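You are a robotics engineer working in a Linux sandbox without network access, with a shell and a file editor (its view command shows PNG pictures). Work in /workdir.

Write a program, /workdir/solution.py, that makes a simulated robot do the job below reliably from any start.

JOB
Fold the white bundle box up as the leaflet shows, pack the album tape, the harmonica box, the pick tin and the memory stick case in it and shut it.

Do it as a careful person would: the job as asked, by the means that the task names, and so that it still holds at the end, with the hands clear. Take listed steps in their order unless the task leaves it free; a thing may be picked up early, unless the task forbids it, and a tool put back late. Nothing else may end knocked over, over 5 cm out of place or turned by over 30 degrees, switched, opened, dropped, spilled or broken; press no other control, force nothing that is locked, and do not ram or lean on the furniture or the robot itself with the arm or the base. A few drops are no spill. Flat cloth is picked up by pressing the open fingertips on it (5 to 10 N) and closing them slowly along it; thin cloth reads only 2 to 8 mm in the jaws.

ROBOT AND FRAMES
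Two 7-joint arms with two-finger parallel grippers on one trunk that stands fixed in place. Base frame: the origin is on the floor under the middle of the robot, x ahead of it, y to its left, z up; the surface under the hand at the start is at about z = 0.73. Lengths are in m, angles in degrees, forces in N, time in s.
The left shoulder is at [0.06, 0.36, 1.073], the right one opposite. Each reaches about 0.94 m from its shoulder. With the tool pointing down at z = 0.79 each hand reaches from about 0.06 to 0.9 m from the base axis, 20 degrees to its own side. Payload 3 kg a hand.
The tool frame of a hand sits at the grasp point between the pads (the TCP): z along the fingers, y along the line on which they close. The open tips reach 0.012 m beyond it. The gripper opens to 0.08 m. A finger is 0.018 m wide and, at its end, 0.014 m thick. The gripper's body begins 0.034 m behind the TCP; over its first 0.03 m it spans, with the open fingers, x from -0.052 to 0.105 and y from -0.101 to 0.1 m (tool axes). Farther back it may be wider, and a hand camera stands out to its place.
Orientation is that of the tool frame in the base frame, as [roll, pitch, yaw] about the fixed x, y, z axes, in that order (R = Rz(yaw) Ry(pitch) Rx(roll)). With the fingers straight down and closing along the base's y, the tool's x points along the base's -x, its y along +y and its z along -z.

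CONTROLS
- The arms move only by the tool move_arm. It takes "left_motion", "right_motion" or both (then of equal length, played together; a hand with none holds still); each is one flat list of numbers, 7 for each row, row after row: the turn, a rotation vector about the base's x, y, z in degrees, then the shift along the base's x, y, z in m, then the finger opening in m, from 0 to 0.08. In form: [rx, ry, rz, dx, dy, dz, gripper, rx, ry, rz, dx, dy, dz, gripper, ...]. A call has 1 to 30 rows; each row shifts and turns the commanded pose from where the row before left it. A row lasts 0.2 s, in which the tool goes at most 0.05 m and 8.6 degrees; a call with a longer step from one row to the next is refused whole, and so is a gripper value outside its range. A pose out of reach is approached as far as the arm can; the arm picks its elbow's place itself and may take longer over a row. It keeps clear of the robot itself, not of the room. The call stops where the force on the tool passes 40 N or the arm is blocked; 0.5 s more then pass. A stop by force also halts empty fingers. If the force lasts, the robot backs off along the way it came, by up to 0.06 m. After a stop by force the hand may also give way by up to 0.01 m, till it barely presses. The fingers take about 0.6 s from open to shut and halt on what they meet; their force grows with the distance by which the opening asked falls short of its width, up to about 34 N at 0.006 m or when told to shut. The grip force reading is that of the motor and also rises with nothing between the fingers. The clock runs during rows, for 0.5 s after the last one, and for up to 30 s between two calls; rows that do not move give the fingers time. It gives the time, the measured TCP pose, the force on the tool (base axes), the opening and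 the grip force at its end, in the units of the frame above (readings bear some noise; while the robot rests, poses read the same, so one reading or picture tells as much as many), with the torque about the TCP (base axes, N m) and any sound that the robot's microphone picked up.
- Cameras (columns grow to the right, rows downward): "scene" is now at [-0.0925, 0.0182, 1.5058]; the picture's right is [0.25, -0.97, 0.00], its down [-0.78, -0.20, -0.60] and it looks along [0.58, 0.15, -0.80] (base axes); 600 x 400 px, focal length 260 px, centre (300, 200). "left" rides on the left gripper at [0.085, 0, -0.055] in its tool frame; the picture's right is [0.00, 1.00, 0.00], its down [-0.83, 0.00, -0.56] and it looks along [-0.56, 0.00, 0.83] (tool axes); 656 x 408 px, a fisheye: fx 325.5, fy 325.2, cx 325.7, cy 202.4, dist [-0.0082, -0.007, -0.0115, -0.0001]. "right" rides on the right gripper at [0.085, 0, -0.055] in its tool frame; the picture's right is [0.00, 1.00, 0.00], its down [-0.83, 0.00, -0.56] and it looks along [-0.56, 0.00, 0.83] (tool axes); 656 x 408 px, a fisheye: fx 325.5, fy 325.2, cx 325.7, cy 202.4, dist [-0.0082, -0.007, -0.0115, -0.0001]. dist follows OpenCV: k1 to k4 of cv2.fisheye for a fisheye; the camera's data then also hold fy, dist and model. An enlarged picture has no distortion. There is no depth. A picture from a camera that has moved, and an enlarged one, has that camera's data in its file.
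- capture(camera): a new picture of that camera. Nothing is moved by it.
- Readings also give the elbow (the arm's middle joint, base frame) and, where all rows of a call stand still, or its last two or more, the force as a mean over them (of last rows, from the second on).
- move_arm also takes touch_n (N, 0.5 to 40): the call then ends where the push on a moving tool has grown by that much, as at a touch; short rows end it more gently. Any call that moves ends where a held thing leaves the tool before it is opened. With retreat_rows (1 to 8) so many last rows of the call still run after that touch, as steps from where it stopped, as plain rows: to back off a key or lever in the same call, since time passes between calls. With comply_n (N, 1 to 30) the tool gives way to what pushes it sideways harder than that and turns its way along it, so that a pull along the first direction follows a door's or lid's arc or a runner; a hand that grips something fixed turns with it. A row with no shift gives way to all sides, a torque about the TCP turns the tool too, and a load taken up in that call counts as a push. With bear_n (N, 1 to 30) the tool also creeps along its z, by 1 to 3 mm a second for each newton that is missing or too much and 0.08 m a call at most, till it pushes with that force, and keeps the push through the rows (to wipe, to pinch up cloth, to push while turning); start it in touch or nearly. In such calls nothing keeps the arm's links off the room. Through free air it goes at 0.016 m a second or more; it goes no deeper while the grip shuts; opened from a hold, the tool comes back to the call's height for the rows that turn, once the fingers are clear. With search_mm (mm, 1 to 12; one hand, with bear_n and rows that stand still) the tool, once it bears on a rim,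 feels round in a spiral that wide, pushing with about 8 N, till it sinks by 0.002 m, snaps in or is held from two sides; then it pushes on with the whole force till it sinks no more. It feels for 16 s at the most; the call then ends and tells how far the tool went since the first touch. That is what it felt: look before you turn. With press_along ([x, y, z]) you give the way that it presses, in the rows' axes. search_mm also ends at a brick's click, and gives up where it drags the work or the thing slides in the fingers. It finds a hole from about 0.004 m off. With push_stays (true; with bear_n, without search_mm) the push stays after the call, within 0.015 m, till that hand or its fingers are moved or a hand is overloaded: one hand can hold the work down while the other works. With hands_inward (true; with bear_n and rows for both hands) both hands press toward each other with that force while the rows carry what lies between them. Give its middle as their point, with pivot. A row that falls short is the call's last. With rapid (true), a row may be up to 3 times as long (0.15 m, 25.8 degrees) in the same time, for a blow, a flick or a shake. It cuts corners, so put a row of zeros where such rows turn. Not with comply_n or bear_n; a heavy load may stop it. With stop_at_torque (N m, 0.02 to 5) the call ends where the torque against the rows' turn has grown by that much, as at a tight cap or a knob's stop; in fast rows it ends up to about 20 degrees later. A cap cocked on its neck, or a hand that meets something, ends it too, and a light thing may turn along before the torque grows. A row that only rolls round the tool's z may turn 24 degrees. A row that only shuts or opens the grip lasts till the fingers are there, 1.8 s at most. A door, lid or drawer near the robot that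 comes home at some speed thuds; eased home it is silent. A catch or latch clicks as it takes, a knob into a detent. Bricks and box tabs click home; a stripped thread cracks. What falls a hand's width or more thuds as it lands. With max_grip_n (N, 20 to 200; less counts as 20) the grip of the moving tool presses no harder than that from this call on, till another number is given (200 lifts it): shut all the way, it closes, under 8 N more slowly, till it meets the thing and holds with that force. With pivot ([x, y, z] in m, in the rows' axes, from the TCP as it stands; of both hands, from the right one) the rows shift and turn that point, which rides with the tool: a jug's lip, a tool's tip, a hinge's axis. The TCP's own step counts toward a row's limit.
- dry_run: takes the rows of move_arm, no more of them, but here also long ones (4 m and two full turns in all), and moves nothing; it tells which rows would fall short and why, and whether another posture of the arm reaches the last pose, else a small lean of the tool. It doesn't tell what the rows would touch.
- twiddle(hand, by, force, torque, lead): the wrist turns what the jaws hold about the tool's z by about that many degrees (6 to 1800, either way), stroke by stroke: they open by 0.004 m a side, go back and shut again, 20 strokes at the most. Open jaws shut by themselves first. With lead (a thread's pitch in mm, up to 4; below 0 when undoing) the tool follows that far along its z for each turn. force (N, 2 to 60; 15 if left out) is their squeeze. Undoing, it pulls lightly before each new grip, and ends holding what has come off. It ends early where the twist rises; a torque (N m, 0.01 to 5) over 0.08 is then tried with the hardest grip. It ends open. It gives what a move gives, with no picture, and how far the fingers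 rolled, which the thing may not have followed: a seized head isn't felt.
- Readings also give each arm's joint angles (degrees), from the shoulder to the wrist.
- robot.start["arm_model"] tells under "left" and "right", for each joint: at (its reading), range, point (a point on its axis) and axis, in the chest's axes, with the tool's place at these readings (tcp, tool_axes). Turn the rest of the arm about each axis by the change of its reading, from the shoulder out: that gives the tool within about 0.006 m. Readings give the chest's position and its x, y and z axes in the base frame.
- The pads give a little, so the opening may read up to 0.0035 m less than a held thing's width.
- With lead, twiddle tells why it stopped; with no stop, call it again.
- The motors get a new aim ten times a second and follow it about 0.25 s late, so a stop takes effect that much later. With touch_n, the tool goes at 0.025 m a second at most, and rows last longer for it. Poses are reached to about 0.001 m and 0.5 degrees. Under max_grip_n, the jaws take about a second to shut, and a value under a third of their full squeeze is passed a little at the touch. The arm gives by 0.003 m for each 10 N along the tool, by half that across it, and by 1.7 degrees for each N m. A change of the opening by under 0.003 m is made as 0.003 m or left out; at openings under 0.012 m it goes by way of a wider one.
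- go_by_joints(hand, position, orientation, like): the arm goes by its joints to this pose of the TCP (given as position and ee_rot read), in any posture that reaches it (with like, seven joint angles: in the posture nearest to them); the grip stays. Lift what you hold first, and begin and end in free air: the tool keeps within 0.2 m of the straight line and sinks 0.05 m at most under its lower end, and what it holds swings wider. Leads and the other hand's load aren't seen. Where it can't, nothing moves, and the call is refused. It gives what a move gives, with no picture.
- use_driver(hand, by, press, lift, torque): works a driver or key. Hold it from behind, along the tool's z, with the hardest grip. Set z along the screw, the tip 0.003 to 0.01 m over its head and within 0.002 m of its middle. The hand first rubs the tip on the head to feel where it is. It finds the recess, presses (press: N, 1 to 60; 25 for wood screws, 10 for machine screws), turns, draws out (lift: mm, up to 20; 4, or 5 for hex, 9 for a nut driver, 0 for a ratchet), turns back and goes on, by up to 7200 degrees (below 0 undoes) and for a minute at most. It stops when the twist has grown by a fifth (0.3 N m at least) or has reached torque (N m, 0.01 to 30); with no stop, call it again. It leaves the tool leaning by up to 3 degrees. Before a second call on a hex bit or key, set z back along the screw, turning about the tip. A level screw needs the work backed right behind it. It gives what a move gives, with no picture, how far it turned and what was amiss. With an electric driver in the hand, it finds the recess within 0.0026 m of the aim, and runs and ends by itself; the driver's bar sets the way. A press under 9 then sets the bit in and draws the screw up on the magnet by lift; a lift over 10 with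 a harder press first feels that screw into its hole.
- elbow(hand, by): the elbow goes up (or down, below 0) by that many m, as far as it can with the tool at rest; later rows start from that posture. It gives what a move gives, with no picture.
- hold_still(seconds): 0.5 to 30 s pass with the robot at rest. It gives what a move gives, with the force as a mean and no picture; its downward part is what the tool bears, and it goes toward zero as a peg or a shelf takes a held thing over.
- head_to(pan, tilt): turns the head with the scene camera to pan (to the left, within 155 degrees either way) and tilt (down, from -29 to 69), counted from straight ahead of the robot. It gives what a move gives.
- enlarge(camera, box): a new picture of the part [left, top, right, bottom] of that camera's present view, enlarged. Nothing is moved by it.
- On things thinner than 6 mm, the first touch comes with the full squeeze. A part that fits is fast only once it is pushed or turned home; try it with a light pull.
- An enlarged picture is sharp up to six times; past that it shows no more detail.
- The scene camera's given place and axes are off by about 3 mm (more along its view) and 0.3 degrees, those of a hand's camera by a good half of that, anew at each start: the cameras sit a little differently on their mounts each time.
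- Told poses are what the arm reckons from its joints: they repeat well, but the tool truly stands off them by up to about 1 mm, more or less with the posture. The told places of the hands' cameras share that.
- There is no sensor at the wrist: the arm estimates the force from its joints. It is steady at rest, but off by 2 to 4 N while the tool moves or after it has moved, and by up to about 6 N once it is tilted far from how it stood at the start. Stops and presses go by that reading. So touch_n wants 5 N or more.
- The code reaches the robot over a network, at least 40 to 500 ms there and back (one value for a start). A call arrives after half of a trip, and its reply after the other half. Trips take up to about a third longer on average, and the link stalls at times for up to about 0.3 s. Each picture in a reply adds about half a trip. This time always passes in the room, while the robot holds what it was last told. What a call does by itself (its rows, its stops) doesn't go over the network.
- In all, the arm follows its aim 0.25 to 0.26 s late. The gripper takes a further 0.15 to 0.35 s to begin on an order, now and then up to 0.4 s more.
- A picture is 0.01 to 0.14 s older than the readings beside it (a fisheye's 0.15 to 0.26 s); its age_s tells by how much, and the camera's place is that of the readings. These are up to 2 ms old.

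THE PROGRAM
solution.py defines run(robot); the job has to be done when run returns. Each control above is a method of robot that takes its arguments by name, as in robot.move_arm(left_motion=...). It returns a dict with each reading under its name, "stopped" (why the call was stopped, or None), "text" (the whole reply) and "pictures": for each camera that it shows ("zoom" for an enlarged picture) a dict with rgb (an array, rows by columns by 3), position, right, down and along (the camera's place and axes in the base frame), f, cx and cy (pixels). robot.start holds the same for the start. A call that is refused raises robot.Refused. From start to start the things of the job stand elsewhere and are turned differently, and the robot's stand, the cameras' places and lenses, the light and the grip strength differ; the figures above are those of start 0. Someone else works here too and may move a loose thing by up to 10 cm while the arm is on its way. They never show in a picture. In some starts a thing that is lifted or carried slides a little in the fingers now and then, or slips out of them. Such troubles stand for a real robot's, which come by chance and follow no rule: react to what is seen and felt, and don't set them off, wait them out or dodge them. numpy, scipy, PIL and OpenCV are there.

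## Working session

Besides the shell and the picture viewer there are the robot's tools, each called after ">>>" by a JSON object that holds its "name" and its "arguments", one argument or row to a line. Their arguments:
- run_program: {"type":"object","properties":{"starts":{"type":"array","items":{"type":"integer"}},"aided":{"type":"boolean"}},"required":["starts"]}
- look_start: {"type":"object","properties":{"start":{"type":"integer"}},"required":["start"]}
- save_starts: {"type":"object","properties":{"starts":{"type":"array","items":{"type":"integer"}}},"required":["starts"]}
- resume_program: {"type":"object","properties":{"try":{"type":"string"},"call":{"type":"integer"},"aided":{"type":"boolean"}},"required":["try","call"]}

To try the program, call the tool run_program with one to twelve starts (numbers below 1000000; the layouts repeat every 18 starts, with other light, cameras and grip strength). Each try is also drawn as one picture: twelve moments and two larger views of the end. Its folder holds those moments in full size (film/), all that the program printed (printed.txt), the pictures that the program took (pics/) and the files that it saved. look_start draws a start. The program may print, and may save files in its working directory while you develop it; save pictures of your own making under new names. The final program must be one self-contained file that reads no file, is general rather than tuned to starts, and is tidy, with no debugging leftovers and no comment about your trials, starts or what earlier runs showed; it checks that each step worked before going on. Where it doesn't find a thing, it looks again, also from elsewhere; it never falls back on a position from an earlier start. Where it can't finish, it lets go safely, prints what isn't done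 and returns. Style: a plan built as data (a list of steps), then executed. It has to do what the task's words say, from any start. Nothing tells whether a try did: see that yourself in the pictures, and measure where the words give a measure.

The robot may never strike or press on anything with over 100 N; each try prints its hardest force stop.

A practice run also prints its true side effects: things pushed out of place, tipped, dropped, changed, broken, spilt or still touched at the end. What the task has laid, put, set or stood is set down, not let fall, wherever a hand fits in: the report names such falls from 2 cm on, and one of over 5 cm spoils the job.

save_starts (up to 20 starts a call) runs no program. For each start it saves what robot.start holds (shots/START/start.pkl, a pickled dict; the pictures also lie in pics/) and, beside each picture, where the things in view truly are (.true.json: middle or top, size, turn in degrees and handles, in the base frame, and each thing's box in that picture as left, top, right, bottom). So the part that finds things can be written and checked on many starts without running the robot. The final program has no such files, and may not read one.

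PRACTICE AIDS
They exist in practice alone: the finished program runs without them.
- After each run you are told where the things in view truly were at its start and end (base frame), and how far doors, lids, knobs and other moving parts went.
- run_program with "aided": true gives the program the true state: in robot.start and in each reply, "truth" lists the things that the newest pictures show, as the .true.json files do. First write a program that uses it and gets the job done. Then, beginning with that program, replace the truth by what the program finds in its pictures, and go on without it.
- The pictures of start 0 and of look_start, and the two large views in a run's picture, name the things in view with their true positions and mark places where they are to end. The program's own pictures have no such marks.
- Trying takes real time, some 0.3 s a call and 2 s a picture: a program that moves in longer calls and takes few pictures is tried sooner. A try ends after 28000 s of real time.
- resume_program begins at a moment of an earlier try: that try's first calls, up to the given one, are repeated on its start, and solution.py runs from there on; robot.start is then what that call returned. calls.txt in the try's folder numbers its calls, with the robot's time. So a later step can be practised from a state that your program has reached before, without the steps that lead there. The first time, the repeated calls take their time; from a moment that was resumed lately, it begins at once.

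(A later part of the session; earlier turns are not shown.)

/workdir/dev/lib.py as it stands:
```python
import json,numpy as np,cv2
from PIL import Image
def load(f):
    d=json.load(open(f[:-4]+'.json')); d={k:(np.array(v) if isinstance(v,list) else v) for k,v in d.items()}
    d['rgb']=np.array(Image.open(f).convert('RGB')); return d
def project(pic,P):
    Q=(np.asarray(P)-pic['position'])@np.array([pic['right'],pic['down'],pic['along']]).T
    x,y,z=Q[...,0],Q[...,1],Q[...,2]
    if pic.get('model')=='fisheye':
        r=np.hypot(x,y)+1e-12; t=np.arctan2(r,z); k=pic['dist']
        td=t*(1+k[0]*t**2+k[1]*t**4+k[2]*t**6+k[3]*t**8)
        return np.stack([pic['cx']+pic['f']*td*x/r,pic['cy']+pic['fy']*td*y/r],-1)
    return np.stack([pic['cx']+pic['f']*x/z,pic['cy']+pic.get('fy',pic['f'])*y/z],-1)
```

```bash
cd /workdir; cat dev/src/c_vision.py; cat dev/vt.py
```

```text
# ---------------------------------------------------------------- seeing

MOUNT = ("right", "down", "along", "pitch", "pan", "roll")
MOUNT_SPREAD = {"scene": (3, 3, 5, 0.3, 0.3, 0.3), "hand": (1.8, 1.8, 2.5, 0.18, 0.18, 0.18)}


class Picture:
    """A white-balanced picture with its camera. A state may correct the camera's mount."""

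    def __init__(self, camera, data):
        self.camera, self.data = camera, data
        rgb = np.asarray(data["rgb"], np.float32)
        low, high = rgb.min(2), rgb.max(2)
        usable = (high < 250) & (low > 0.55 * high)
        white = rgb[usable & (low >= np.percentile(low[usable], 85))].mean(0)
        self.rgb = rgb * (200 / white)

    def mount(self, state):
        error = np.array([state.get((self.camera, key), 0.0) for key in MOUNT])
        axes = np.array([self.data[key] for key in MOUNT[:3]])
        eye = 1000 * np.array(self.data["position"]) - (0, 0, TABLE_Z) + error[:3] @ axes
        return eye, cv2.Rodrigues(np.radians(error[3:]))[0] @ axes

    def pixels(self, points, state):
        eye, axes = self.mount(state)
        local, data = (points - eye) @ axes.T, self.data
        if data.get("model") == "fisheye":
            radius = np.hypot(local[..., 0], local[..., 1]) + 1e-9
            angle = np.minimum(np.arctan2(radius, local[..., 2]), 1.3)
            scale = angle * np.polyval([*data["dist"][::-1], 1], angle ** 2) / radius
        else:
            scale = 1 / np.maximum(local[..., 2], 1e-3)
        focal = np.array([data["f"], data.get("fy", data["f"])])
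        return local[..., :2] * scale[..., None] * focal + (data["cx"] - 0.5, data["cy"] - 0.5)

    def colours(self, pixels):
        """Colours at the pixels; black outside the picture."""
        flat = pixels.astype(np.float32).reshape(len(pixels), -1, 2)
        return cv2.remap(self.rgb, flat, None, cv2.INTER_LINEAR).reshape(*pixels.shape[:-1], 3)


def greenness(rgb):
    return (rgb[..., 1] - np.maximum(rgb[..., 0], rgb[..., 2] - 4)) / (rgb.sum(-1) + 20)


def brownness(rgb):
    return (rgb[..., 0] - rgb[..., 2]) / (rgb.sum(-1) + 20)


def is_table(rgb):
    return greenness(rgb) > 0.04


def is_card(rgb):
    return (rgb.min(-1) > 100) & (np.ptp(rgb, axis=-1) < 0.2 * rgb.max(-1))


def visible_marks(picture, state):
    """The marks that lie on the box's outline and those on cut edges that face the camera.

    Gives for each its number, its offset across the card and the way out of the box or edge.
    """
    placed = placed_panels(state)
    points, along, outward, up, cut = edge_marks(placed)
    eye = picture.mount(state)[0]
    view = unit(points - eye)
    across = unit(np.cross(along, view))
    outline = []
    for face in (1, -1):
        out = across * np.sign(dot(across, outward + face * up))[:, None]
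        rim = points + face * up * CARD / 2
        index = np.flatnonzero(dot(view, outward) * dot(view, face * up) < 0)
        for gap in (1.5, 6):
            index = index[np.isinf(first_hits(placed, eye, rim[index] + gap * out[index]))]
        outline.append((index, np.full(len(index), face * CARD / 2), out[index]))
    index = np.flatnonzero(cut & (dot(view, outward) < -0.5))
    index = index[first_hits(placed, eye, points[index] + outward[index]) > 1]
    return [np.concatenate(part) for part in zip(*outline)], (index, np.zeros(len(index)), across[index])


def mark_places(state, marks, index, offset):
    return marks[0][index] + offset[:, None] * marks[3][index]


def find_outline(profiles, _, allowed):
    """The step from card to table on each profile, and whether there is a clear one."""
    green = ndimage.uniform_filter1d(np.clip(greenness(profiles), 0, 0.09), 4, axis=1)
    inner, outer = np.roll(green, 2, 1), np.roll(green, -3, 1)
    lit = np.roll(profiles.min(2), 3, 1) > 45
    step = (outer - inner) * allowed * lit * (inner < 0.04) * (outer > 0.04)
    rows, best = np.arange(len(profiles))[:, None], step.argmax(1)
    window = np.clip(best[:, None] + np.arange(-4, 4), 0, profiles.shape[1] - 1)
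    red = profiles[rows, window, 0]
    contrast = red[:, 1] - red[:, -1]
    share = np.clip((red - red[:, -1:]) / np.maximum(contrast, 1)[:, None], 0, 1)
    share[:, 0] = 1
    place = np.where(contrast > 30, window[:, 0] - 0.5 + share.sum(1), best)
    return place, step.max(1) > 0.03


def find_cut_edge(profiles, widths, allowed):
    """The middle of the brown strip on each profile, and whether there is a clear one."""
    brown = ndimage.gaussian_filter1d(np.clip(brownness(profiles), 0, 0.25), 0.8, axis=1)
    rows, steps = np.arange(len(profiles))[:, None], np.arange(profiles.shape[1])

    def beside(share, more):
        distance = np.rint(widths * share + more).astype(int)[:, None]
        return [brown[rows, np.clip(steps + way * distance, 0, steps[-1])] for way in (1, -1)]

    ridge = ((brown + sum(beside(0.3, 0))) / 3 - np.maximum(*beside(0.5, 2.5))) * allowed
    best = ridge.argmax(1)
    weight = np.maximum(ridge - 0.5 * ridge.max(1, keepdims=True), 0) * (abs(steps - best[:, None]) < 7)
    return (weight @ steps) / (weight.sum(1) + 1e-9), (ridge.max(1) > 0.035) & (widths > 2)


Edges = namedtuple("Edges", "picture index offset normal pixel scale")


def measure_edges(picture, state, reach):
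    """Looks for the box's edges within reach (mm) of where the state puts them."""
    marks, found = edge_marks(placed_panels(state)), []
    steps = np.arange(-48, 49)
    for (index, offset, out), finder in zip(visible_marks(picture, state), (find_outline, find_cut_edge)):
        if not len(index):
            continue
        points = mark_places(state, marks, index, offset)
        pixel = picture.pixels(points, state)
        along, across, thick = (picture.pixels(points + way, state) - pixel
                                for way in (marks[1][index], out, CARD * marks[3][index]))
        normal = unit(along[:, ::-1] * (1, -1))
        normal *= np.sign(dot(normal, across))[:, None]
        scale = dot(normal, across)
        line = pixel[:, None] + steps[:, None] * normal[:, None]
        colours = np.array([picture.colours(line + k * along[:, None]) for k in np.arange(-3, 3.1, 0.75)])
        inside = ndimage.minimum_filter1d(colours.sum(3).min(0), 9, axis=1) > 12
        allowed = inside & (abs(steps) <= np.clip(reach * scale, 3, 40)[:, None])
        place, clear = finder(colours.mean(0), abs(dot(normal, thick)), allowed)
        pixel = pixel + (place + steps[0])[:, None] * normal
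        found.append(Edges(picture, *(a[clear] for a in (index, offset, normal, pixel, scale))))
    return found


def fit_box(pictures, guess, spreads, reach=12):
    """Fits the state's entries named in spreads to the pictures.

    Gives the new state and how uncertain each fitted entry still is.
    """
    keys, prior = list(spreads), np.array(list(spreads.values()), float)
    start = np.array([guess.get(key, 0.0) for key in keys])
    values = start.copy()

    def misses(values, found):
        state = {**guess, **dict(zip(keys, values))}
        marks = edge_marks(placed_panels(state))
        return np.concatenate([[]] + [
            dot(e.picture.pixels(mark_places(state, marks, e.index, e.offset), state) - e.pixel, e.normal)
            / (0.5 + 0.3 * e.scale) for e in found])

    for near in np.geomspace(reach, 2, 5):
        state = {**guess, **dict(zip(keys, values))}
        found = [edges for picture in pictures for edges in measure_edges(picture, state, near)]
        miss = misses(values, found)
        slopes = np.array([(misses(values + 0.01 * step, found) - miss) / 0.01 for step in np.eye(len(keys))]).T
        change = np.zeros(len(keys))
        for width in np.geomspace(2 * near, near / 2, 8):
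            weights = 0.25 / (1 + ((miss + slopes @ change) / width) ** 2) ** 2
            information = slopes.T * weights @ slopes + np.diag(prior ** -2)
            change = -np.linalg.solve(information, slopes.T @ (weights * miss) + (values - start) / prior ** 2)
        values = values + change
    return {**guess, **dict(zip(keys, values))}, dict(zip(keys, np.diag(np.linalg.inv(information)) ** 0.5))


GRID = 4.0
GRID_X, GRID_Y = np.arange(100, 1000, GRID), np.arange(-600, 1000, GRID)


def top_view(picture, state):
    """The picture laid on the table's plane, with x down the rows and y along them."""
    x, y = np.meshgrid(GRID_X, GRID_Y, indexing="ij")
    return picture.colours(picture.pixels(np.dstack([x, y, 0 * x]), state))


def search_box(picture, guess, span, yaws):
    """Searches round the guess for the place where card lies inside the outline and table outside."""
    view, (index, offset, out) = top_view(picture, guess), visible_marks(picture, guess)[0]
    eye, middle = picture.mount(guess)[0], np.array([guess["x"], guess["y"]])
    points = mark_places(guess, edge_marks(placed_panels(guess)), index, offset)[::2]
    shifts = np.stack(np.meshgrid(*[np.arange(-span, span + 1, 8)] * 2), -1).reshape(-1, 1, 2)
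    best = (-1, guess)
    for yaw in yaws:
        score = 0
        for gap, mask in ((-7, is_card(view)), (7, is_table(view))):
            ray = points + gap * out[::2] - eye
            shadow = (eye - ray * eye[2] / ray[:, 2:])[:, :2] - middle
            places = shadow @ turn("z", yaw).as_matrix()[:2, :2].T + middle + shifts
            cells = np.clip(np.rint((places - (GRID_X[0], GRID_Y[0])) / GRID), 0, np.array(mask.shape) - 1)
            score = score + mask[tuple(cells.astype(int).transpose(2, 0, 1))] / 2
        score = (score ** 2).mean(1)
        if score.max() > best[0]:
            x, y = middle + shifts[score.argmax(), 0]
            best = (score.max(), {**guess, "x": x, "y": y, "yaw": guess["yaw"] + yaw})
    return best

import sys,json,glob,pickle,time
sys.path.insert(0,'/workdir/dev')
from lib import load
for f in sorted(glob.glob('/workdir/dev/src/[a-e]*.py')): exec(compile(open(f).read(),f,'exec'))
from PIL import Image,ImageDraw
np.set_printoptions(precision=1,suppress=True,linewidth=200)
def pic(f):
    c=f.split('_')[-1][:-4]; return Picture('scene' if c=='zoom' else c,load(f))
def overlay(p,state,reach=2,k=2):
    im=Image.fromarray(np.clip(p.rgb,0,255).astype('uint8')).resize((p.rgb.shape[1]*k,p.rgb.shape[0]*k),Image.BICUBIC); d=ImageDraw.Draw(im)
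    m=edge_marks(placed_panels(state))
    for (i,o,_),c in zip(visible_marks(p,state),('red','blue')):
        for x,y in (p.pixels(mark_places(state,m,i,o),state)+.5)*k: d.ellipse([x-1.5,y-1.5,x+1.5,y+1.5],fill=c)
    for e,c in zip(measure_edges(p,state,reach),('yellow','cyan')):
        for x,y in (e.pixel+.5)*k: d.ellipse([x-1,y-1,x+1,y+1],fill=c)
    return im
def truth(i): return {t['name']:t for c in('scene','left','right') for t in json.load(open(f'/workdir/shots/{i}/pics/000_{c}.true.json'))['things']}
def mounts(*cams): return {(c,k):s for c in cams for k,s in zip(MOUNT,MOUNT_SPREAD['scene' if c=='scene' else 'hand'])}
def sheet(ims,cols,f='/tmp/a.png'):
    w,h=max(i.size[0] for i in ims),max(i.size[1] for i in ims); W=Image.new('RGB',(w*cols,h*-(-len(ims)//cols)))
    for i,im in enumerate(ims): W.paste(im,(i%cols*w,i//cols*h))
    W.save(f)
```

```bash
cd /workdir; cat dev/xbase.py; cat dev/mk.sh
```

```text
import numpy as np, pickle, time
from scipy.spatial.transform import Rotation as Rot, Slerp
np.set_printoptions(precision=1,suppress=True,linewidth=200)
DOWN=Rot.from_euler('xyz',[180,0,180],degrees=True)
def rot(ax,a): return Rot.from_euler(ax,a,degrees=True)
LOG=[]
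class Bot:
    """poses in the box frame, mm, z=0 at the table"""
    def __init__(s,robot):
        s.robot=robot; s.r=robot.start; s.T={}; s.note(s.r)
        s.g={h:s.r[h+'_opening']*1000 for h in ('left','right')}
        s.O=np.array([0,0,730.]); s.B=rot('z',0)
        s.cmd={h:s.world(h) for h in s.g}
    def note(s,r):
        if 'left_position' in r: s.r=r; LOG.append({k:r[k] for k in r if k.startswith(('left_','right_')) or k=='t'})
        for t in r.get('truth') or []: s.T[t['name'].replace('white bundle box ','')]=t
        s.last=[t['name'].replace('white bundle box ','') for t in r.get('truth') or []]
        return r
    def frame(s):
        b=s.T['white bundle box']; s.O=np.array([b['centre'][0]*1000,b['centre'][1]*1000,730.]); s.B=rot('z',b['yaw'])
    def world(s,h): return np.array(s.r[h+'_position'])*1000,Rot.from_euler('xyz',s.r[h+'_ee_rot'],degrees=True)
    def pose(s,h):
        p,R=s.world(h); return s.B.inv().apply(p-s.O),s.B.inv()*R
    def aim(s,h):
        p,R=s.cmd[h]; return s.B.inv().apply(p-s.O),s.B.inv()*R
    def sync(s,*hs):
        for h in hs: s.cmd[h]=s.world(h)
    def force(s,h): return s.B.inv().apply(s.r[h+'_force'])
    def show(s,tag,hs=('left','right')):
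        print(tag,'t',s.r['t'],*[f"{h[0]} p{s.pose(h)[0]} f{s.force(h)} g{s.r[h+'_opening']*1000:.1f}" for h in hs],(s.r['stopped'] or '')[:20],s.r.get('sound',''))
    def ang(s,tag='',look=True):
        if look: s.note(s.robot.capture(camera='scene'))
        b=s.T['white bundle box']
        print('  ANG',tag,b['centre'],b['yaw'],b['tilt'],{''.join(w[0] for w in n.split())+('d' if n=='lid' else ''):s.T[n]['now'] for n in s.last if 'now' in s.T[n] and abs(s.T[n]['now'])>0.4})
    def zoom(s,p=(0,0,20),half=200):
        c=s.robot.start['pictures'].get('scene') or s.robot.capture(camera='scene')['pictures']['scene']
        q=(s.O+s.B.apply(p))/1000-c['position']; z=q@c['along']
        x,y=c['cx']+c['f']*(q@c['right'])/z,c['cy']+c['f']*(q@c['down'])/z; w=c['f']*half/1000/z
        return s.note(s.robot.enlarge(camera='scene',box=[int(x-w),int(y-w*2/3),int(x+w),int(y+w*2/3)]))
    def extra(s):
        return ' | '.join(l for l in s.r['text'].split('\n') if not l.startswith(('t:','left_','right_','chest','head pan','left joints allow','right joints allow')))[:400]
    def cap(s,h):
        return s.note(s.robot.capture(camera=h))
    def go(s,left=None,right=None,v=30,w=8,hold=0,soft=False,**kw):
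        """each hand: list of (p,R,g) waypoints, same count for both"""
        P={h:([x] if isinstance(x,tuple) else list(x)) for h,x in (('left',left),('right',right)) if x is not None}
        cur={h:s.aim(h) for h in P}; rows={h:[] for h in P}
        for k in range(max(len(x) for x in P.values())):
            seg={};n=1
            for h in P:
                p,R,g=P[h][min(k,len(P[h])-1)]
                p=cur[h][0] if p is None else np.array(p,float); R=cur[h][1] if R is None else R; g=s.g[h] if g is None else g
                d=s.B.apply(p-cur[h][0]); rv=s.B.apply((R*cur[h][1].inv()).as_rotvec(degrees=True))
                n=max(n,int(np.ceil(np.linalg.norm(d)/v)),int(np.ceil(np.linalg.norm(rv)/w)))
                seg[h]=(rv,d,s.g[h],g); cur[h]=(p,R); n=max(n,int(np.ceil(abs(g-s.g[h])/22))); s.g[h]=g
            for h in P:
                rv,d,g0,g=seg[h]; m=max(1,min(n,int(abs(g-g0)/4))); rows[h]+=[list(rv/n)+list(d/n/1000)+[min(.08,max(0,(g0+(g-g0)*np.ceil((i+1)*m/n)/m)/1000))] for i in range(n)]
        for h in P: rows[h]+=[[0]*6+[s.g[h]/1000]]*hold
        N=len(rows[h]); m=-(-N//30); 
        for c in np.array_split(np.arange(N),m):
            s.note(s.robot.move_arm(**{h+'_motion':[float(x) for i in c for x in rows[h][i]] for h in P},**kw))
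            if s.r['stopped']:
                if 'touch_n' not in kw and not soft: print('STOP',s.r['stopped'][:90]); s.sync('left','right'); s.show('stop'); s.ang('stop'); raise SystemExit
                s.sync(*P); return s.r
        for h in P:
            s.cmd[h]=(s.O+s.B.apply(cur[h][0]),s.B*cur[h][1])
            e=np.linalg.norm(s.cmd[h][0]-s.world(h)[0])
            if e>18: print('SHORT',h,round(e,1),s.extra()); s.sync(h)
        return s.r
def down(cam,*leans):
    """fingers down, camera toward heading cam; each lean (heading, degrees) tips the wrist toward that heading"""
    R=rot('z',cam-180)*DOWN
    for d,a in leans: R=Rot.from_rotvec(a*np.array([-np.sin(np.radians(d)),np.cos(np.radians(d)),0]),degrees=True)*R
    return R
def tip(p,R,toward=None,g=0):
    """pose whose fingertip rim, on the side facing heading toward, is at p (height: lowest corner)"""
    half=np.array([9,13+g/2]); C=R.apply([[sx*half[0],sy*half[1],12.5] for sx in(-1,1) for sy in(-1,1)])
    o=R.apply([0,0,12.5])
    if toward is not None:
        d=np.array([np.cos(np.radians(toward)),np.sin(np.radians(toward)),0]); o=o+d*((C-o)@d).max()
    o[2]=C[:,2].min()
    return (np.array(p,float)-o,R,g)
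SH={'left side':'ls','right side':'rs','left front ear':'lfe','right front ear':'rfe','left back ear':'lbe','right back ear':'rbe','front wall':'fw','wall top':'wt','inner wall':'iw','back wall':'bw','lid':'lid','left lid wing':'lw','right lid wing':'rw','lid flap':'flap'}
def state(b,tag='',cams=('scene',)):
    seen=set()
    for c in cams: b.cap(c); seen|=set(b.last)
    x=b.T['white bundle box']; p=b.B.inv().apply(np.array(x['centre'])*1000-b.O)
    print('   ',tag,'box',p if 'white bundle box' in seen else '?',x['yaw'],x['tilt'],' '.join(f"{SH[n]}={b.T[n]['now']:.0f}" for n in SH if n in seen and abs(b.T[n]['now'])>1.5))
def home(b,x,y): b.O=np.array([x,y,730.]); b.B=rot('z',0)
def drag(b,dx,dy):
    R=b.B.inv()*down(180,(90,15)); d=b.B.inv().apply([dx,dy,0])*1.1
    b.go(left=[((0,30,150),R,0),tip((0,30,12),R)]); b.go(left=[tip((0,30,-.7),R)],v=2,hold=1)
    b.go(left=[tip(d+(0,30,-.7),R)],v=5); b.show('dragged',('left',))
    b.go(left=[tip(d+(0,30,150),R)]); state(b,'drag',('scene','left')); b.frame()
def pad(p,R,toward,g=80):
    """pose whose trailing finger's pad rim is at p (height: lowest corner), pushing toward that heading"""
    d=np.array([np.cos(np.radians(toward)),np.sin(np.radians(toward)),0]); s=-np.sign(R.apply([0,1,0])@d)
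    o=R.apply([0,s*g/2,12.5]); o[2]=min(R.apply([sx*9,s*(g/2+w),12.5])[2] for sx in(-1,1) for w in(0,13))
    return (np.array(p,float)-o,R,g)
V=50
def far(c,z,t=3.5): return pad((157.5-c,V,z),down(270,(0,t)),180)
def near(c,z,t=4.5): return pad((-157.5+c,V,z),down(270,(180,t)),0,50)
def foot(c,z): return tip((108-c,V-10,z),down(180,(0,3)),180,50)
def carry(b,x,y):
    b.go(left=[far(0,150)],right=[((-170,-200,220),down(270),50),near(-8,150)])
    b.go(left=[far(-8,150),far(-8,10)],right=[near(-8,150),near(-8,10)])
    b.go(left=[far(-8,-1)],right=[near(-8,-1)],v=2,hold=1); b.show('down')
    b.go(left=[far(2,-1)],right=[near(2,-1)],v=2,hold=1); b.show('clamp')
    b.O[:2]=(x,y); y0=b.T['white bundle box']['yaw']; O0=np.array(b.T['white bundle box']['centre'])*1000
    L=[];Rr=[];b.B=rot('z',0)
    for k in np.linspace(0,1,9)[1:]:
        Q=rot('z',y0*(1-k)); o=np.r_[(O0-b.O)[:2]*(1-k),0]
        for W,(p,R,g) in((L,far(2,-1)),(Rr,near(2,-1))): W.append((o+Q.apply(p),Q*R,g))
    b.go(left=L,right=Rr,v=6,hold=1); b.show('carried'); state(b,'',('left',))
def sd(a): return np.sin(np.radians(a))
def cd(a): return np.cos(np.radians(a))
def xf(s,u,z,t=4,g=80,v=15):
    """x face of hand on side s (+1 far, -1 near) at distance u from the middle"""
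    return tip((s*u,v,z),down(180,(90-90*s,t)),90+90*s,g)
def both(b,pts,**kw):
    return b.go(left=[xf(1,*p) for p in pts],right=[xf(-1,*p) for p in pts],**kw)
CAM={1:270,-1:270}
def pf(s,u,z,t=3.5,g=80,v=V): return pad((s*u,v,z),down(CAM[s],(90-90*s,t)),90+90*s,g)
def arc(th,A,L=51,k=2.35):
    """commanded pad place for a side at th with force A along it"""
    P=5.2/k
    return (106.5+(L-A/k)*cd(th)-P*sd(th),(L-A/3.)*sd(th)+1.5*(1-cd(th))+P*cd(th)*min(1,th/13))
HAND={1:'left',-1:'right'}; OPEN={1:80,-1:50}
def crack(b,s):
    me,ot=HAND[s],HAND[-s]
    def go(pts,uo,**kw): b.go(**{me:[pf(s,u,z,3,OPEN[s]) for u,z in pts],ot:[pf(-s,u,-4,3,OPEN[-s]) for u in uo]},**kw)
    go([(160,-2)],[160],v=3); go([(152.5,-2)],[152.5],v=2,hold=1); b.show('clamp')
    N=(b.force('left')[0]-b.force('right')[0])/2; e=(N-11)/1.17
    go([(152.5+e,14),(147+e,14)],[152.5,149.5],v=2,hold=1); b.show('buckle'); state(b,'',(me,))
    for u,z in((145,17),(143,20),(141,23)):
        go([(u+e,z)],[149.5],v=2,hold=1); b.show(f'{u},{z}'); state(b,'',(me,))
    go([(155,17),(166,8)],[155,162],v=4); state(b,'rel',(me,))
def crack(b,s):
    me,ot=HAND[s],HAND[-s]
    def go(u,z,uo=None,zo=0,**kw):
        W={me:[pf(s,u,z,3,OPEN[s])]}
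        if uo: W[ot]=[pf(-s,uo,zo,1.5)]
        b.go(**W,**kw); return s*b.force(me)[0]
    go(165,4,165,4,v=5); go(163,-1.5,163,1,v=3); go(155,-1.5,155,1,v=2.5)
    u=149.5; N=go(u,-1.5,152,-7,v=2,hold=1); b.show('clamp'); c0=0; n0=15
    for z,n in((9,19),(15,20),(21,20),(26,19)):
        c=51-np.sqrt(51**2-(z+1)**2); u+=c0-c-(n-N)/1.8; c0=c
        N=go(u,z,v=2,hold=1); b.show(f'{u:.1f},{z}'); state(b,'',(me,))
    go(155,17,v=4); go(165,8,165,4,v=4); state(b,'rel',(me,))
def sweep(th,N,d=9):
    if th<=95: return (106.5+51*cd(th)+1.5*sd(th)-N/2.1,1.5+51*sd(th)-1.5*cd(th)-d)
    return (106.5+42*cd(th)+(1.5-N/2.3)*sd(th),1.5+42*sd(th)-(1.5-N/2.8)*cd(th))
def press(b,h,u,v,R,P,g=80,up=90):
    b.go(**{h:[tip((u,v,up),R,None,g),tip((u,v,10),R,None,g)]}); b.go(**{h:[tip((u,v,3-P/3.),R,None,g)]},v=3,hold=1)
def earpose(s,e,ph,R,r=36,z=24,off=0):
    d=np.array([-s*sd(ph),e*cd(ph)]); n=np.array([-s*cd(ph),-e*sd(ph)])
    p=np.array([s*108,e*83.3])+r*d-(1.5+off)*n
    return tip((*p,z),R,np.degrees(np.arctan2(n[1],n[0])))
def ear(b,h,s,e,top,hold=0):
    R=down(180,(90*e,8)); a=earpose(s,e,0,R,off=22)
    b.go(**{h:[(a[0]+(0,0,60),R,0),a]})
    b.go(**{h:[earpose(s,e,ph,R) for ph in np.r_[np.arange(0,top-8,15),top]]},v=10,hold=hold); b.show('ear',(h,)); state(b,'',(h,))
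    a=earpose(s,e,top,R,off=0)
    b.go(**{h:[earpose(s,e,top-25,R,z=35),earpose(s,e,top-55,R,z=50),earpose(s,e,top-70,R,z=65),earpose(s,e,top-70,R,z=85)]},v=20); state(b,'rel',(h,))

CAM[1]=90
def jaws(s,e,ui,uo,v,z,lean=12):
    R=down(180-90*e,(90*e,lean)); p,R,g=tip((s*(ui+uo)/2,e*v,z),R,-90*e,uo-ui); return p,R,g
def ear(b,h,s,e,last=84,hold=5):
    J=lambda *a: jaws(s,e,*a)
    b.go(**{h:[J(144,144,113,85),J(144,144,113,42)]})
    b.go(**{h:[J(128,128,113,24),J(85,128,103,22),J(70,128,85,22),J(70,114,52,22),J(last,110,45,22)]},v=10,hold=hold); b.show('ear',(h,)); state(b,'',(h,))
    b.go(**{h:[J(66,126,55,22),J(64,126,95,22),J(64,126,105,85)]},v=20); state(b,'rel',(h,))
M={'left': {'at': [3.72, -2.23, 1.04, 133.48, 0.03, 48.74, 4.73], 'range': [[-164.0, 164.0], [-99.0, 99.0], [-164.0, 164.0], [6.0, 174.0], [-164.0, 164.0], [-33.0, 179.0], [-209.0, 119.0]], 'point': [[0.06, 0.36, 0.0], [0.06, 0.36, 0.0], [0.0477, 0.3608, 0.3158], [0.1299, 0.354, 0.319], [0.4718, 0.3256, 0.1278], [0.4718, 0.3256, 0.1278], [0.5595, 0.3184, 0.0208]], 'axis': [[0.0, 0.0, -1.0], [0.0648, 0.9979, 0.0], [0.0388, -0.0025, -0.9992], [0.0829, 0.9966, 0.0007], [-0.7493, 0.0619, 0.6593], [0.0826, 0.9966, 0.0003], [-0.0003, -0.0003, 1.0]], 'tcp': [0.5596, 0.3184, -0.0792], 'tool_axes': [[-1.0, 0.0001, -0.0003], [0.0001, 1.0, 0.0003], [0.0003, 0.0003, -1.0]]}, 'right': {'at': [16.31, -1.57, 7.95, 133.2, 0.38, 48.35, 24.12], 'range': [[-164.0, 164.0], [-99.0, 99.0], [-164.0, 164.0], [6.0, 174.0], [-164.0, 164.0], [-33.0, 179.0], [-209.0, 119.0]], 'point': [[0.06, -0.36, 0.0], [0.06, -0.36, 0.0], [0.0517, -0.3624, 0.3159], [0.1269, -0.3285, 0.3181], [0.4388, -0.1888, 0.1246], [0.4388, -0.1888, 0.1246], [0.5191, -0.1528, 0.0176]], 'axis': [[0.0, 0.0, 1.0], [-0.2809, 0.9598, 0.0], [-0.0263, -0.0077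, 0.9996], [-0.4109, 0.9117, -0.0038], [0.6823, 0.3048, -0.6645], [-0.4068, 0.9135, 0.0012], [-0.0003, 0.0012, -1.0]], 'tcp': [0.5191, -0.1527, -0.0824], 'tool_axes': [[-1.0, 0.002, 0.0003], [0.002, 1.0, 0.0012], [-0.0003, 0.0012, -1.0]]}}
CH=np.array([0,0,1073.1])
def rod(a,t):
    K=np.array([[0,-a[2],a[1]],[a[2],0,-a[0]],[-a[1],a[0],0]]); return np.eye(3)+np.sin(t)*K+(1-np.cos(t))*K@K
PT={h:np.array(M[h]['point'])*1000+CH for h in M}; AX={h:np.array(M[h]['axis'])/np.linalg.norm(M[h]['axis'],axis=1)[:,None] for h in M}
def fk(h,q):
    R=np.eye(3); t=np.zeros(3); P=[];A=[]
    for i in range(7):
        P.append(R@PT[h][i]+t); A.append(R@AX[h][i])
        Q=rod(AX[h][i],np.radians(q[i]-M[h]['at'][i])); t=t+R@(PT[h][i]-Q@PT[h][i]); R=R@Q
    return np.array(P),np.array(A),R@(np.array(M[h]['tcp'])*1000+CH)+t,R@np.array(M[h]['tool_axes']).T
def swivel(h,q):
    P,A,p,R=fk(h,q); w=P[5]-P[0]; w/=np.linalg.norm(w); e=P[3]-P[0]; e-=w*(e@w); up=np.array([0,0,1.])-w*w[2]; up/=np.linalg.norm(up)
    return np.degrees(np.arctan2(e@np.cross(up,w),e@up))   # + = elbow to the left
def ik(h,p,R,q0,sw=None,it=60):
    """nearest solution (least-norm steps); with sw the swivel is held"""
    q=np.array(q0,float); lo,hi=np.array(M[h]['range']).T
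    for _ in range(it):
        P,A,t,Q=fk(h,q); e=np.r_[p-t,200*Rot.from_matrix(R@Q.T).as_rotvec()]
        J=np.vstack([np.cross(A,t-P).T,200*A.T])
        if sw is not None:
            s=swivel(h,q); J=np.vstack([J,[200*(swivel(h,q+np.eye(7)[i]*.01)-s)/.01 for i in range(7)]]); e=np.r_[e,200*np.radians(sw-s)]
        n=np.linalg.norm(e)
        if n<.05: break
        q=np.clip(q+np.degrees(J.T@np.linalg.solve(J@J.T+30*np.eye(len(e)),e*min(1,60/n))),lo,hi)
    return q,n

def byj(b,h,pose,sw):
    p=b.O+b.B.apply(pose[0]); R=b.B*pose[1]; a=np.degrees(np.arctan2(p[1]-PT[h][0][1],p[0]-PT[h][0][0])); C=[]
    for j in(0,-120,80):
        q,n=ik(h,p,R.as_matrix(),[a,20,0,125,0,40,j],sw); C.append((n>1,-np.minimum(q-np.array(M[h]['range'])[:,0],np.array(M[h]['range'])[:,1]-q).min(),list(map(float,q))))
    q=min(C)[2]
    b.note(b.robot.go_by_joints(hand=h,position=list(map(float,p/1000)),orientation=list(map(float,R.as_euler('xyz',degrees=True))),like=q)); b.sync(h); print(h,np.array(q),b.r[h+'_joint angles'])
def jaws(s,e,ui,uo,v,z,inward=0,lean=12):
    R=down(180-90*e,(90*e,lean),(90+90*s,inward)); p,R,g=tip((s*(ui+uo)/2,e*v,z),R,-90*e,uo-ui); return p,R,g
def ear(b,h,s,e,last=84,hold=5):
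    J=lambda *a: jaws(s,e,*a)
    b.go(**{h:[J(146,146,113,85,15),J(146,146,113,40,15)]})
    b.go(**{h:[J(128,128,113,26,10),J(85,128,103,22),J(70,128,85,22),J(70,114,52,22),J(last,110,45,22)]},v=10,w=4,hold=hold); b.show('ear',(h,)); state(b,'',(h,))
    b.go(**{h:[J(66,126,55,22),J(64,126,95,22),J(64,126,105,85)]},v=20); state(b,'rel',(h,))
def press(b,h,u,v,R,P,g=80,up=90):
    b.go(**{h:[tip((u,v,up),R,None,g),tip((u,v,10),R,None,g)]}); z=3-P/3.; b.go(**{h:[tip((u,v,z),R,None,g)]},v=3,hold=1)
    e=P-b.force(h)[2]
< truncated lines 217-232 >
...]),b.B*pose[1]); b.g[h]=pose[2]
def lead(v,z,g,t,corner=13,u=0):
    """leading finger of the right hand; corner 13: its outer corner, 0: its pad corner"""
    R=down(180,(270,t)); return (np.array([u,v,z])-R.apply([0,g/2+corner,12.5]),R,g)
def palm(u,z,roll=0,g=10,v=89,lean=12):
    """middle of the underside of the left hand's body at (u,v,z); roll>0: far end low"""
    R=down(90,(90,lean),(0,roll)); return (np.array([u,v,z],float)-R.apply([0,0,-34]),R,g)
HL=down(90,(90,12)); HR=down(270,(270,12))
def trail(v,z,g,t,u=0):
    R=down(180,(270,t)); return (np.array([u,v,z])-R.apply([0,-g/2,12.5]),R,g)
def ear(b,h,s,e,top=160,hold=2):
    E=lambda *a,**k: earp(s,e,*a,**k)
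    b.go(**{h:[E(0,85,17),E(0,17,17)]})
    b.go(**{h:[E(ph) for ph in (0,20,40,60,80,100,120,140,top)]},v=9,hold=hold); b.show('ear',(h,)); state(b,'',(h,))
    b.go(**{h:[E(140),E(115),E(90),E(80,30,6),E(80,85,12)]},v=25); state(b,'rel',(h,))
def palm_on(b):
    b.go(left=[palm(20,110,5),palm(20,72,5)])
    b.go(left=[palm(20,67,5),palm(10,62,5),palm(0,56,5),palm(-1,52,5)],v=4,hold=1); b.show('far'); state(b,'',('scene',))
    T=lambda u,z,g=0: tip((u,-45,z),HR,0,g)
    b.go(right=[tip((0,-50,8),HR,None,80),tip((0,-45,85),HR,None,60),T(-138,85),T(-138,38)])
    b.go(right=[T(-108,42)],v=7); b.show('near')
    b.go(left=[palm(-1,50,2.5),palm(-1,43,0,30)],right=[T(-108,42),T(-120,42)],v=3,w=1.5,hold=1); b.show('level'); state(b,'',('scene','right'))
    b.go(right=[T(-125,90)])
import re
def go(s,left=None,right=None,v=30,w=8,hold=0,soft=False,carrying=False,**kw):
    P={h:([x] if isinstance(x,tuple) else list(x)) for h,x in (('left',left),('right',right)) if x is not None}
    cur={h:(*s.aim(h),s.g[h]) for h in s.g}; T=[]
    for k in range(max(len(x) for x in P.values())):
        nxt=dict(cur); n=1
        for h in P:
            p,R,g=P[h][min(k,len(P[h])-1)]
            nxt[h]=(cur[h][0] if p is None else np.array(p,float),cur[h][1] if R is None else R,cur[h][2] if g is None else g)
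            n=max(n,int(np.ceil(np.linalg.norm(nxt[h][0]-cur[h][0])/v)),int(np.ceil(np.degrees((nxt[h][1]*cur[h][1].inv()).magnitude())/w)),int(np.ceil(abs(nxt[h][2]-cur[h][2])/22)))
        for i in range(1,n+1):
            row={}
            for h in cur:
                (p0,R0,g0),(p1,R1,g1)=cur[h],nxt[h]; m=max(1,min(n,int(abs(g1-g0)/4)))
                row[h]=(p0+(p1-p0)*i/n,Rot.from_rotvec((R1*R0.inv()).as_rotvec()*i/n)*R0,g0+(g1-g0)*np.ceil(i*m/n)/m)
            T.append(row)
        cur=nxt
    T+=[cur]*hold; hs=list(P); tries=0
    while T:
        n=-(-len(T)//(-(-len(T)//30))); M={}
        for h in hs:
            p0,R0=s.aim(h); M[h+'_motion']=[]
            for row in T[:n]:
                p,R,g=row[h]; M[h+'_motion']+=[float(x) for x in(*s.B.apply((R*R0.inv()).as_rotvec(degrees=True)),*s.B.apply(p-p0)/1000,min(.08,max(0,g/1000)))]; p0,R0=p,R
        s.note(s.robot.move_arm(**M,**kw)); why=s.r['stopped']
        if not why:
            for h in hs: s.cmd[h]=(s.O+s.B.apply(T[n-1][h][0]),s.B*T[n-1][h][1]); s.g[h]=T[n-1][h][2]
            T=T[n:]; continue
        k=min(n,int((re.search(r'row (\d+)',why) or [0,n])[1]))-1
        for h in hs: s.g[h]=T[k][h][2]
        s.sync('left','right')
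        if 'left the tool' in why and not carrying and tries<8:
            print('  (left the tool, row',k,')'); tries+=1; hs=['left','right']; T=T[max(0,k-1):]; continue
        if 'touch_n' not in kw and not soft: print('STOP',why[:90]); s.show('stop'); s.ang('stop'); raise SystemExit
        return s.r
    for h in P:
        e=np.linalg.norm(s.cmd[h][0]-s.world(h)[0])
        if e>18: print('SHORT',h,round(e,1),s.extra()); s.sync(h)
    return s.r
Bot.go=go
def crack(b,s,H=106.5,L=51,v=50,k=1,xface=False):
    me,ot=HAND[s],HAND[-s]; E=H+L
    P=(lambda s,u,z,t,g: xf(s,u,z,t,30,v)) if xface else (lambda s,u,z,t,g: pf(s,u,z,t,g,v))
    def go(u,z,uo=None,zo=0,**kw):
        W={me:[P(s,u,z,3,OPEN[s])]}
        if uo: W[ot]=[P(-s,uo,zo,1.5,80 if s<0 else 50)]
        b.go(**W,**kw); return s*b.force(me)[0]
    go(E+7.5,4,E+7.5,4,v=10); go(E+5.5,-1.5,E+5.5,1,v=3); go(E-2.5,-1.5,E-2.5,1,v=2.5)
    u=E-8; N=go(u,-1.5,E-5.5,-7,v=2,hold=1); b.show('clamp'); c0=0
    for z,n in((9,19),(15,20),(21,20),(26,19)):
        z*=L/51; c=L-np.sqrt(L**2-(z+1)**2); u+=c0-c-(n*k-N)/1.8; c0=c
        N=go(u,z,v=2,hold=1); b.show(f'{u:.1f},{z:.1f}'); state(b,'',(me,))
    go(E-2.5,17*L/51,v=4); go(E+7.5,8,E+7.5,4,v=4); state(b,'rel',(me,))
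def wsweep(th,N,H=102,L=42.5,d=9):
    if th<=95: return (H+L*cd(th)+1.5*sd(th)-N/2.1,max(1,1.5+L*sd(th)-1.5*cd(th)-d))
    r=L-8; return (H+r*cd(th)+(1.5-N/2.3)*sd(th),1.5+r*sd(th)-(1.5-N/2.8)*cd(th))
def slide(b,x,y,yaw):
    W=lambda z,g: ((0,-83,z),down(180),g)
    b.go(right=[W(100,30),W(42,30)]); b.go(right=[W(42,0)],hold=3); b.show('grip')
    O0=b.O.copy(); y0=b.B.as_euler('xyz',degrees=True)[2]; b.O=np.array([x,y,730.]); b.B=rot('z',yaw); P=[]
    for k in np.linspace(0,1,5)[1:]:
        Q=rot('z',(y0-yaw)*(1-k)); p,R,g=W(42,0); P.append((b.B.inv().apply(O0-b.O)*(1-k)+Q.apply(p),Q*R,g))
    b.go(right=P,v=10,w=3,hold=1); b.go(right=[W(42,30)],hold=1); b.go(right=[W(110,30)]); state(b,'slid',('right','scene')); b.frame()
byj0=byj
def byj(b,h,pose,sw):
    try: byj0(b,h,pose,sw)
    except b.robot.Refused as e: print('byj refused'); b.go(**{h:[pose]}); print(b.r[h+'_joint angles'])
def crack(b,s,H=106.5,L=51,v=50,k=1,g=46,t=3.5):
    me,ot=HAND[s],HAND[-s]; E=H+L
    def go(u,z,uo=None,zo=0,**kw):
        W={me:[pf(s,u,z,t,g,v)]}
        if uo: W[ot]=[pf(-s,uo,zo,1.5,80,v)]
        b.go(**W,**kw); return s*b.force(me)[0]
    go(E+7.5,5,E+7.5,5,v=10); go(E+5.5,-1.5,E+5.5,1,v=3); go(E-2.5,-1.5,E-2.5,1,v=2.5)
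    u=E-7; N=go(u,-1.5,E-5.5,-7,v=2,hold=1); b.show('clamp'); c0=0
    for z,n in((9,19),(15,20),(21,20),(26,19)):
        z*=L/51; c=L-np.sqrt(L**2-(z+1)**2); u+=c0-c-np.clip((n*k-N)/1.8,-3,3); c0=c
        N=go(u,z,v=2,hold=1); b.show(f'{u:.1f},{z:.1f}'); state(b,'',(me,))
    go(E-2.5,17*L/51,v=4); go(E+7.5,8,E+7.5,5,v=4); state(b,'rel',(me,))
def bite(b,h,head,cam,E,L,lat,g=42,t=4,lag=7.5,top=36):
    out=np.array([cd(head),sd(head),0]); R=down(cam,(head,t))
    P=lambda r,z: pad(out*r+np.array(lat)+(0,0,z),R,head+180,g)
    b.go(**{h:[P(E+13,25),P(E+13,4)]}); b.go(**{h:[P(E+12,-1.5),P(E-lag,-1.5)]},v=3,hold=1)
    d=b.pose(h)[0]-P(0,0)[0]; r=d@out; b.show(f'edge {r:.1f} z {d[2]:.1f}')
    H=r-L
    b.go(**{h:[P(H+L-lag,-1)]+[P(H+(L-lag)*cd(a)-2*sd(a),1+(L-lag*.7)*sd(a)+1.5*cd(a)) for a in np.linspace(0,top,5)[1:]]},v=2.5,hold=1); b.show('bit'); state(b,'',(h,))
    b.go(**{h:[P(H+L+2,L*.35),P(H+L+12,L*.35)]},v=6); state(b,'rel',(h,))
def bite_pair(b,H,L,v,P=22,uh=68):
    for s in(1,-1):
        me,ot=HAND[s],HAND[-s]; R=down(CAM[-s],(90+90*s,-1))
        Hd=lambda z: (np.array([-s*uh,v,z])+R.apply([0,0,-12.5])-np.array([s*40,0,0]),R,80)
        b.go(**{ot:[Hd(30),Hd(10)],me:[pf(s,H+L+13,25,4,42,v)]}); b.go(**{ot:[Hd(3-P/2.4)]},v=4)
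        bite(b,me,90-90*s,CAM[s],H+L,L,(0,v,0))
        b.go(**{ot:[Hd(30)]},v=12)
def hold_down(b,h,u,v,R,P,g=60,up=30,push=(0,0)):
    b.go(**{h:[tip((u,v,up),R,None,g),tip((u,v,9),R,None,g)]}); f0=b.force(h)[2]; z=3-P/2.6
    b.go(**{h:[tip((u,v,z),R,None,g)]},v=4,hold=1); f=b.force(h)[2]-f0
    z-=np.clip((P-f)/2.2,-4,6); b.go(**{h:[tip((u+push[0],v+push[1],z),R,None,g)]},v=3); print('hold',h,round(f,1),b.force(h))
def bite(b,h,head,cam,E,L,lat,g=46,t=3.5,lag=10,top=36):
    out=np.array([cd(head),sd(head),0]); R=down(cam,(head,t))
    P=lambda r,z: pad(out*r+np.array(lat)+(0,0,z),R,head+180,g)
    b.go(**{h:[P(E+13,25),P(E+13,4)]}); b.go(**{h:[P(E+12,-2.5),P(E-lag,-2.5)]},v=3,hold=1)
    d=b.pose(h)[0]-P(0,0)[0]; r=d@out; b.show(f'edge {r:.1f} z {d[2]:.1f}')
    H=r-L; A=np.linspace(0,top,5)[1:]; K=(1,1,.9,.75)
    b.go(**{h:[P(H+L-lag,-1)]+[P(H+(L-lag*k)*cd(a)-2*sd(a),d[2]+(L-lag*k*.7)*sd(a)+1.5*cd(a)) for a,k in zip(A,K)]},v=3.5,hold=1); b.show('bit'); state(b,'',(h,))
    b.go(**{h:[P(H+L+2,L*.35),P(H+L+12,L*.35)]},v=6); state(b,'rel',(h,))
def bite_pair(b,H,L,v,P=25,uh=62,sides=(1,-1)):
    for s in sides:
        me,ot=HAND[s],HAND[-s]; R=down(90+90*s,(90+90*s,14))
        b.go(**{ot:[tip((-s*(uh+30),v-10,60),R,None,60)],me:[pf(s,H+L+13,50,3.5,46,v)]})
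        hold_down(b,ot,-s*(uh-8),v-10,R,P,push=(s*5,0))
        bite(b,me,90-90*s,CAM[s],H+L,L,(0,v,0))
        b.go(**{ot:[tip((-s*(uh-8),v-10,8),R,None,60),tip((-s*(uh+30),v-10,60),R,None,60)]},v=15)
def rim(s,g,d):
    return lambda R: None
def pc(s,u,z,t,g,v,d):
    """corner of the trailing pad of the hand on side s at (s*u,v,z)"""
    R=rot('z',0)*down(CAM[s]+d,(90-90*s,t)); y=np.sign(s*R.apply([0,1,0])[0]); x=-np.sign(s*R.apply([1,0,0])[0]) if d else 0
    o=R.apply([9*x,y*g/2,12.5]); o[2]=min(R.apply([sx*9,y*(g/2+w),12.5])[2] for sx in(-1,1) for w in(0,13))
    return (np.array([s*u,v,z])-o,R,g)
def crack(b,s,H=106.5,L=51,v=50,n=20,d=0,g=46,t=3.5):
    me,ot=HAND[s],HAND[-s]; E=H+L
    def go(u,z,uo=None,zo=0,**kw):
        W={me:[pc(s,u,z,t,g,v,d)]}
        if uo: W[ot]=[pc(-s,uo,zo,1.5,80,v,d)]
        b.go(**W,**kw); return s*b.force(me)[0]
    go(E+13,20,E+13,20); go(E+13,4,E+13,4,v=10); go(E+11,-2,E+11,-1,v=3); N=go(E-5,-2,E-5,-1,v=3,hold=1)
    a=s*(b.pose(me)[0]-pc(s,0,0,t,g,v,d)[0])[0]; c=-s*(b.pose(ot)[0]-pc(-s,0,0,1.5,80,v,d)[0])[0]; b.show(f'edges {a:.1f} {c:.1f}')
    u=a-9; N=go(u,-1.5,c-6,-8,v=2,hold=1); b.show('clamp'); c0=0
    for z in (9,15,21,26):
        z*=L/51; c=L-np.sqrt(L**2-(z+1)**2); u+=c0-c-np.clip((n-N)/1.8,-3,3); c0=c
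        N=go(u,z,v=2,hold=1); b.show(f'{u:.1f},{z:.1f}'); state(b,'',(me,))
    go(E-2.5,17*L/51,v=4); go(E+13,12,E+13,8,v=4); state(b,'rel',(me,))
def crack(b,s,H=106.5,L=51,v=50,n=20,d=0,g=46,t=3.5):
    me,ot=HAND[s],HAND[-s]; E=H+L
    def go(u,z,uo=None,zo=0,**kw):
        W={me:[pc(s,u,z,t,g,v,0)]}
        if uo: W[ot]=[pc(-s,uo,zo,1.5,80,v,d)]
        b.go(**W,**kw); return s*b.force(me)[0]
    go(E+13,20,E+13,20); go(E+13,4,E+13,4,v=10); go(E+11,-2,E+11,-1,v=3); N=go(E-4,-2,E-4,-1,v=3,hold=1)
    a=s*(b.pose(me)[0]-pc(s,0,0,t,g,v,0)[0])[0]; c=-s*(b.pose(ot)[0]-pc(-s,0,0,1.5,80,v,d)[0])[0]; b.show(f'edges {a:.1f} {c:.1f}')
    u=a-7; N=go(u,-2,c-5,-8,v=2,hold=1); b.show('clamp'); c0=0
    for z in (9,15,21,26):
        z*=L/51; c=L-np.sqrt(L**2-(z+1)**2); u+=c0-c-np.clip((n-N)/1.8,-3,3); c0=c
        N=go(u,z,v=2,hold=1); b.show(f'{u:.1f},{z:.1f}'); state(b,'',(me,))
    go(E-2.5,17*L/51,v=4); go(E+13,12,E+13,8,v=4); state(b,'rel',(me,))
def sidegrip(z=40,g=0,tilt=0,v=-25):
    Q=rot('x',tilt); o=np.array([0,-88,0]); return (o+Q.apply(np.array([-106.5,v,z])-o),Q*down(270,(270,12)),g)
def fl(v,z,lean,g,dep,u=-40):
    R=down(180,(90,lean)); return (np.array([u,v,z])-R.apply([0,g/2,12.5-dep]),R,g)
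def xl(v,z,lean,dep,u=-20,g=20):
    R=down(90,(90,lean)); return (np.array([u,v,z])-R.apply([-9.5,0,12.5-dep]),R,g)
def fl(v,z,lean,g,dep,u=-30):
    R=down(180,(90,lean)); return (np.array([u,v,z])-R.apply([0,g/2,12.5-dep]),R,g)
def ol(v,z,lean,dep=0,u=-30):
    """outer face of the closed left hand, on the side toward the front"""
    R=down(180,(90,lean)); return (np.array([u,v,z])-R.apply([0,-13-dep*.17,12.5-dep]),R,0)
def slide2(b,x,y,yaw):
    O0=b.O.copy(); y0=b.B.as_euler('xyz',degrees=True)[2]; b.O=np.array([x,y,730.]); b.B=rot('z',yaw); P=[]
    for k in np.linspace(0,1,5)[1:]:
        Q=rot('z',(y0-yaw)*(1-k)); p,R,g=sidegrip(40.5); P.append((b.B.inv().apply(O0-b.O)*(1-k)+Q.apply(p),Q*R,g))
    b.go(right=P,v=10,w=3,hold=1); state(b,'slid',('right',))
def item(b,name):
    t=b.T[name]; p=b.B.inv().apply(np.array(t['centre'])*1000-b.O); return p,t['yaw']-b.B.as_euler('xyz',degrees=True)[2]
def camfor(long_axis):
    return (long_axis-140)%180+140
def items(b,tag=''):
    print('   ',tag,*[f"{n.split()[-1]} {item(b,n)[0]} y{item(b,n)[1]:.0f} t{b.T[n]['tilt']}" for n in('album tape','harmonica box','pick tin','memory stick case') if n in b.last])
def ff(v,z,lean,g,u):
    R=down(180,(270,lean)); return (np.array([u,v,z])-R.apply([0,-g/2,12.5]),R,g)
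def sg(z,g,v=-50,lean=28): return (np.array([-106.5,v,z]),down(270,(270,lean)),g)
def lidp(ph,s=145,u=0,n=0):
    lean=min(33,90-ph+3); R=down(180,(90,lean)); c=-13 if lean<90-ph else 0
    p=np.array([u,86.5-s*sd(ph)+(1.5-n)*cd(ph),52.5+s*cd(ph)+(1.5-n)*sd(ph)])
    return (p-R.apply([0,c,12.5]),R,0)
def pinch(a,tw=113,g=0,back=0):
    r=214-3*min(1,a/50); return fl(86.5+r*cd(a)+(43+back)*cd(tw),1.5+r*sd(a)+(43+back)*sd(tw),90-tw,g,16)
def pack(b):
    b.go(right=[((0,-230,170),down(180),45)]); b.cap('right'); b.cap('scene'); items(b)
    p,y=item(b,'album tape'); R=down(camfor(y)); top=9+69
    b.go(right=[((p[0],p[1],150),R,45),((p[0],p[1],top-20+12.5),R,45)]); b.go(right=[(None,None,10)],hold=3); b.show('grip',('right',))
    U=-39; vf=5
    def lay(h,lean,g=10):
        R=down(180,(270,lean)); return (np.array([U,vf,3+h])-R.apply([0,-8.5,12.5+49]),R,g)
    b.go(right=[((p[0],p[1],140),R,10),lay(70,0),lay(12,21)],carrying=True); b.go(right=[lay(-.5,21)],v=4,hold=1,carrying=True); b.show('set',('right',))
    b.go(right=[lay(0,21,30),lay(0,21,50),lay(0,21,70)],hold=1); b.cap('right'); items(b,'open')
    b.go(right=[ff(-53,26,8,70,U)],v=4,w=3); b.show('down',('right',)); b.cap('right'); items(b)
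    b.go(right=[((U,-10,90),down(180),70),((U,65,90),down(180),0),((U,65,27),down(180),0)]); b.go(right=[((U,31,25),down(180),0)],v=6); b.show('pushed',('right',)); b.go(right=[((U,36,110),down(180),40)]); b.cap('right'); items(b); state(b)
    for name,w,off,tz,goal,cam in(('harmonica box',34,0,12,(-39,55),180),('pick tin',50,None,8,(48,48),205),('memory stick case',38,90,8,(59,-28),180)):
        p,y=item(b,name); R=down(200 if off is None else camfor(y+off)); z=9+tz+12.5
        b.go(right=[((p[0],p[1],110),R,w+22),((p[0],p[1],z+15),R,w+22)]); b.go(right=[((p[0],p[1],z),R,w+22)],v=8); b.go(right=[(None,None,w-8)],hold=3)
        Q=down(cam)
        b.go(right=[((p[0],p[1],95),R,w-8),((*goal,95),Q,w-8),((*goal,z+6),Q,w-8)],v=25,carrying=True); b.go(right=[((*goal,z-6),Q,w-8)],v=4,hold=1,carrying=True); b.show('set',('right',))
        b.go(right=[(None,None,w+6)],hold=2); b.go(right=[((*goal,110),Q,w+6)],v=15); b.cap('right'); items(b); state(b)
def fo(v,z,lean,dep=0,u=0,corner=13):
    """front finger of the open left hand; corner 13: outer, 0: pad side"""
    R=down(180,(90,lean)); return (np.array([u,v,z])-R.apply([0,-40-corner-dep*.17,12.5-dep]),R,80)
def lidq(ph,s,lean=33):
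    return fo(86.5-s*sd(ph)+1.5*cd(ph),52.5+s*cd(ph)+1.5*sd(ph),lean,0,0,13 if lean<90-ph else 0)
def clampl(eps,va=92,za=40,n=0):
    lam=min(np.arange(0,45,.25),key=lambda l: abs(za+80*sd(l)+n-54-(va-2-va+80*cd(l))*np.tan(np.radians(eps))))
    return fl(va,za,lam,80,0,0)
def tuck(v,z,lean=15):
    R=down(270,(270,lean)); return (np.array([0,v,z])-R.apply([-9,0,12.5]),R,60)
#!/bin/bash
cd /workdir; cat dev/xbase.py - > solution.py
cat >> solution.py <<'F'
run0=run
def run(robot):
    try: run0(robot)
    finally: pickle.dump(LOG,open('log.pkl','wb'))
F
```

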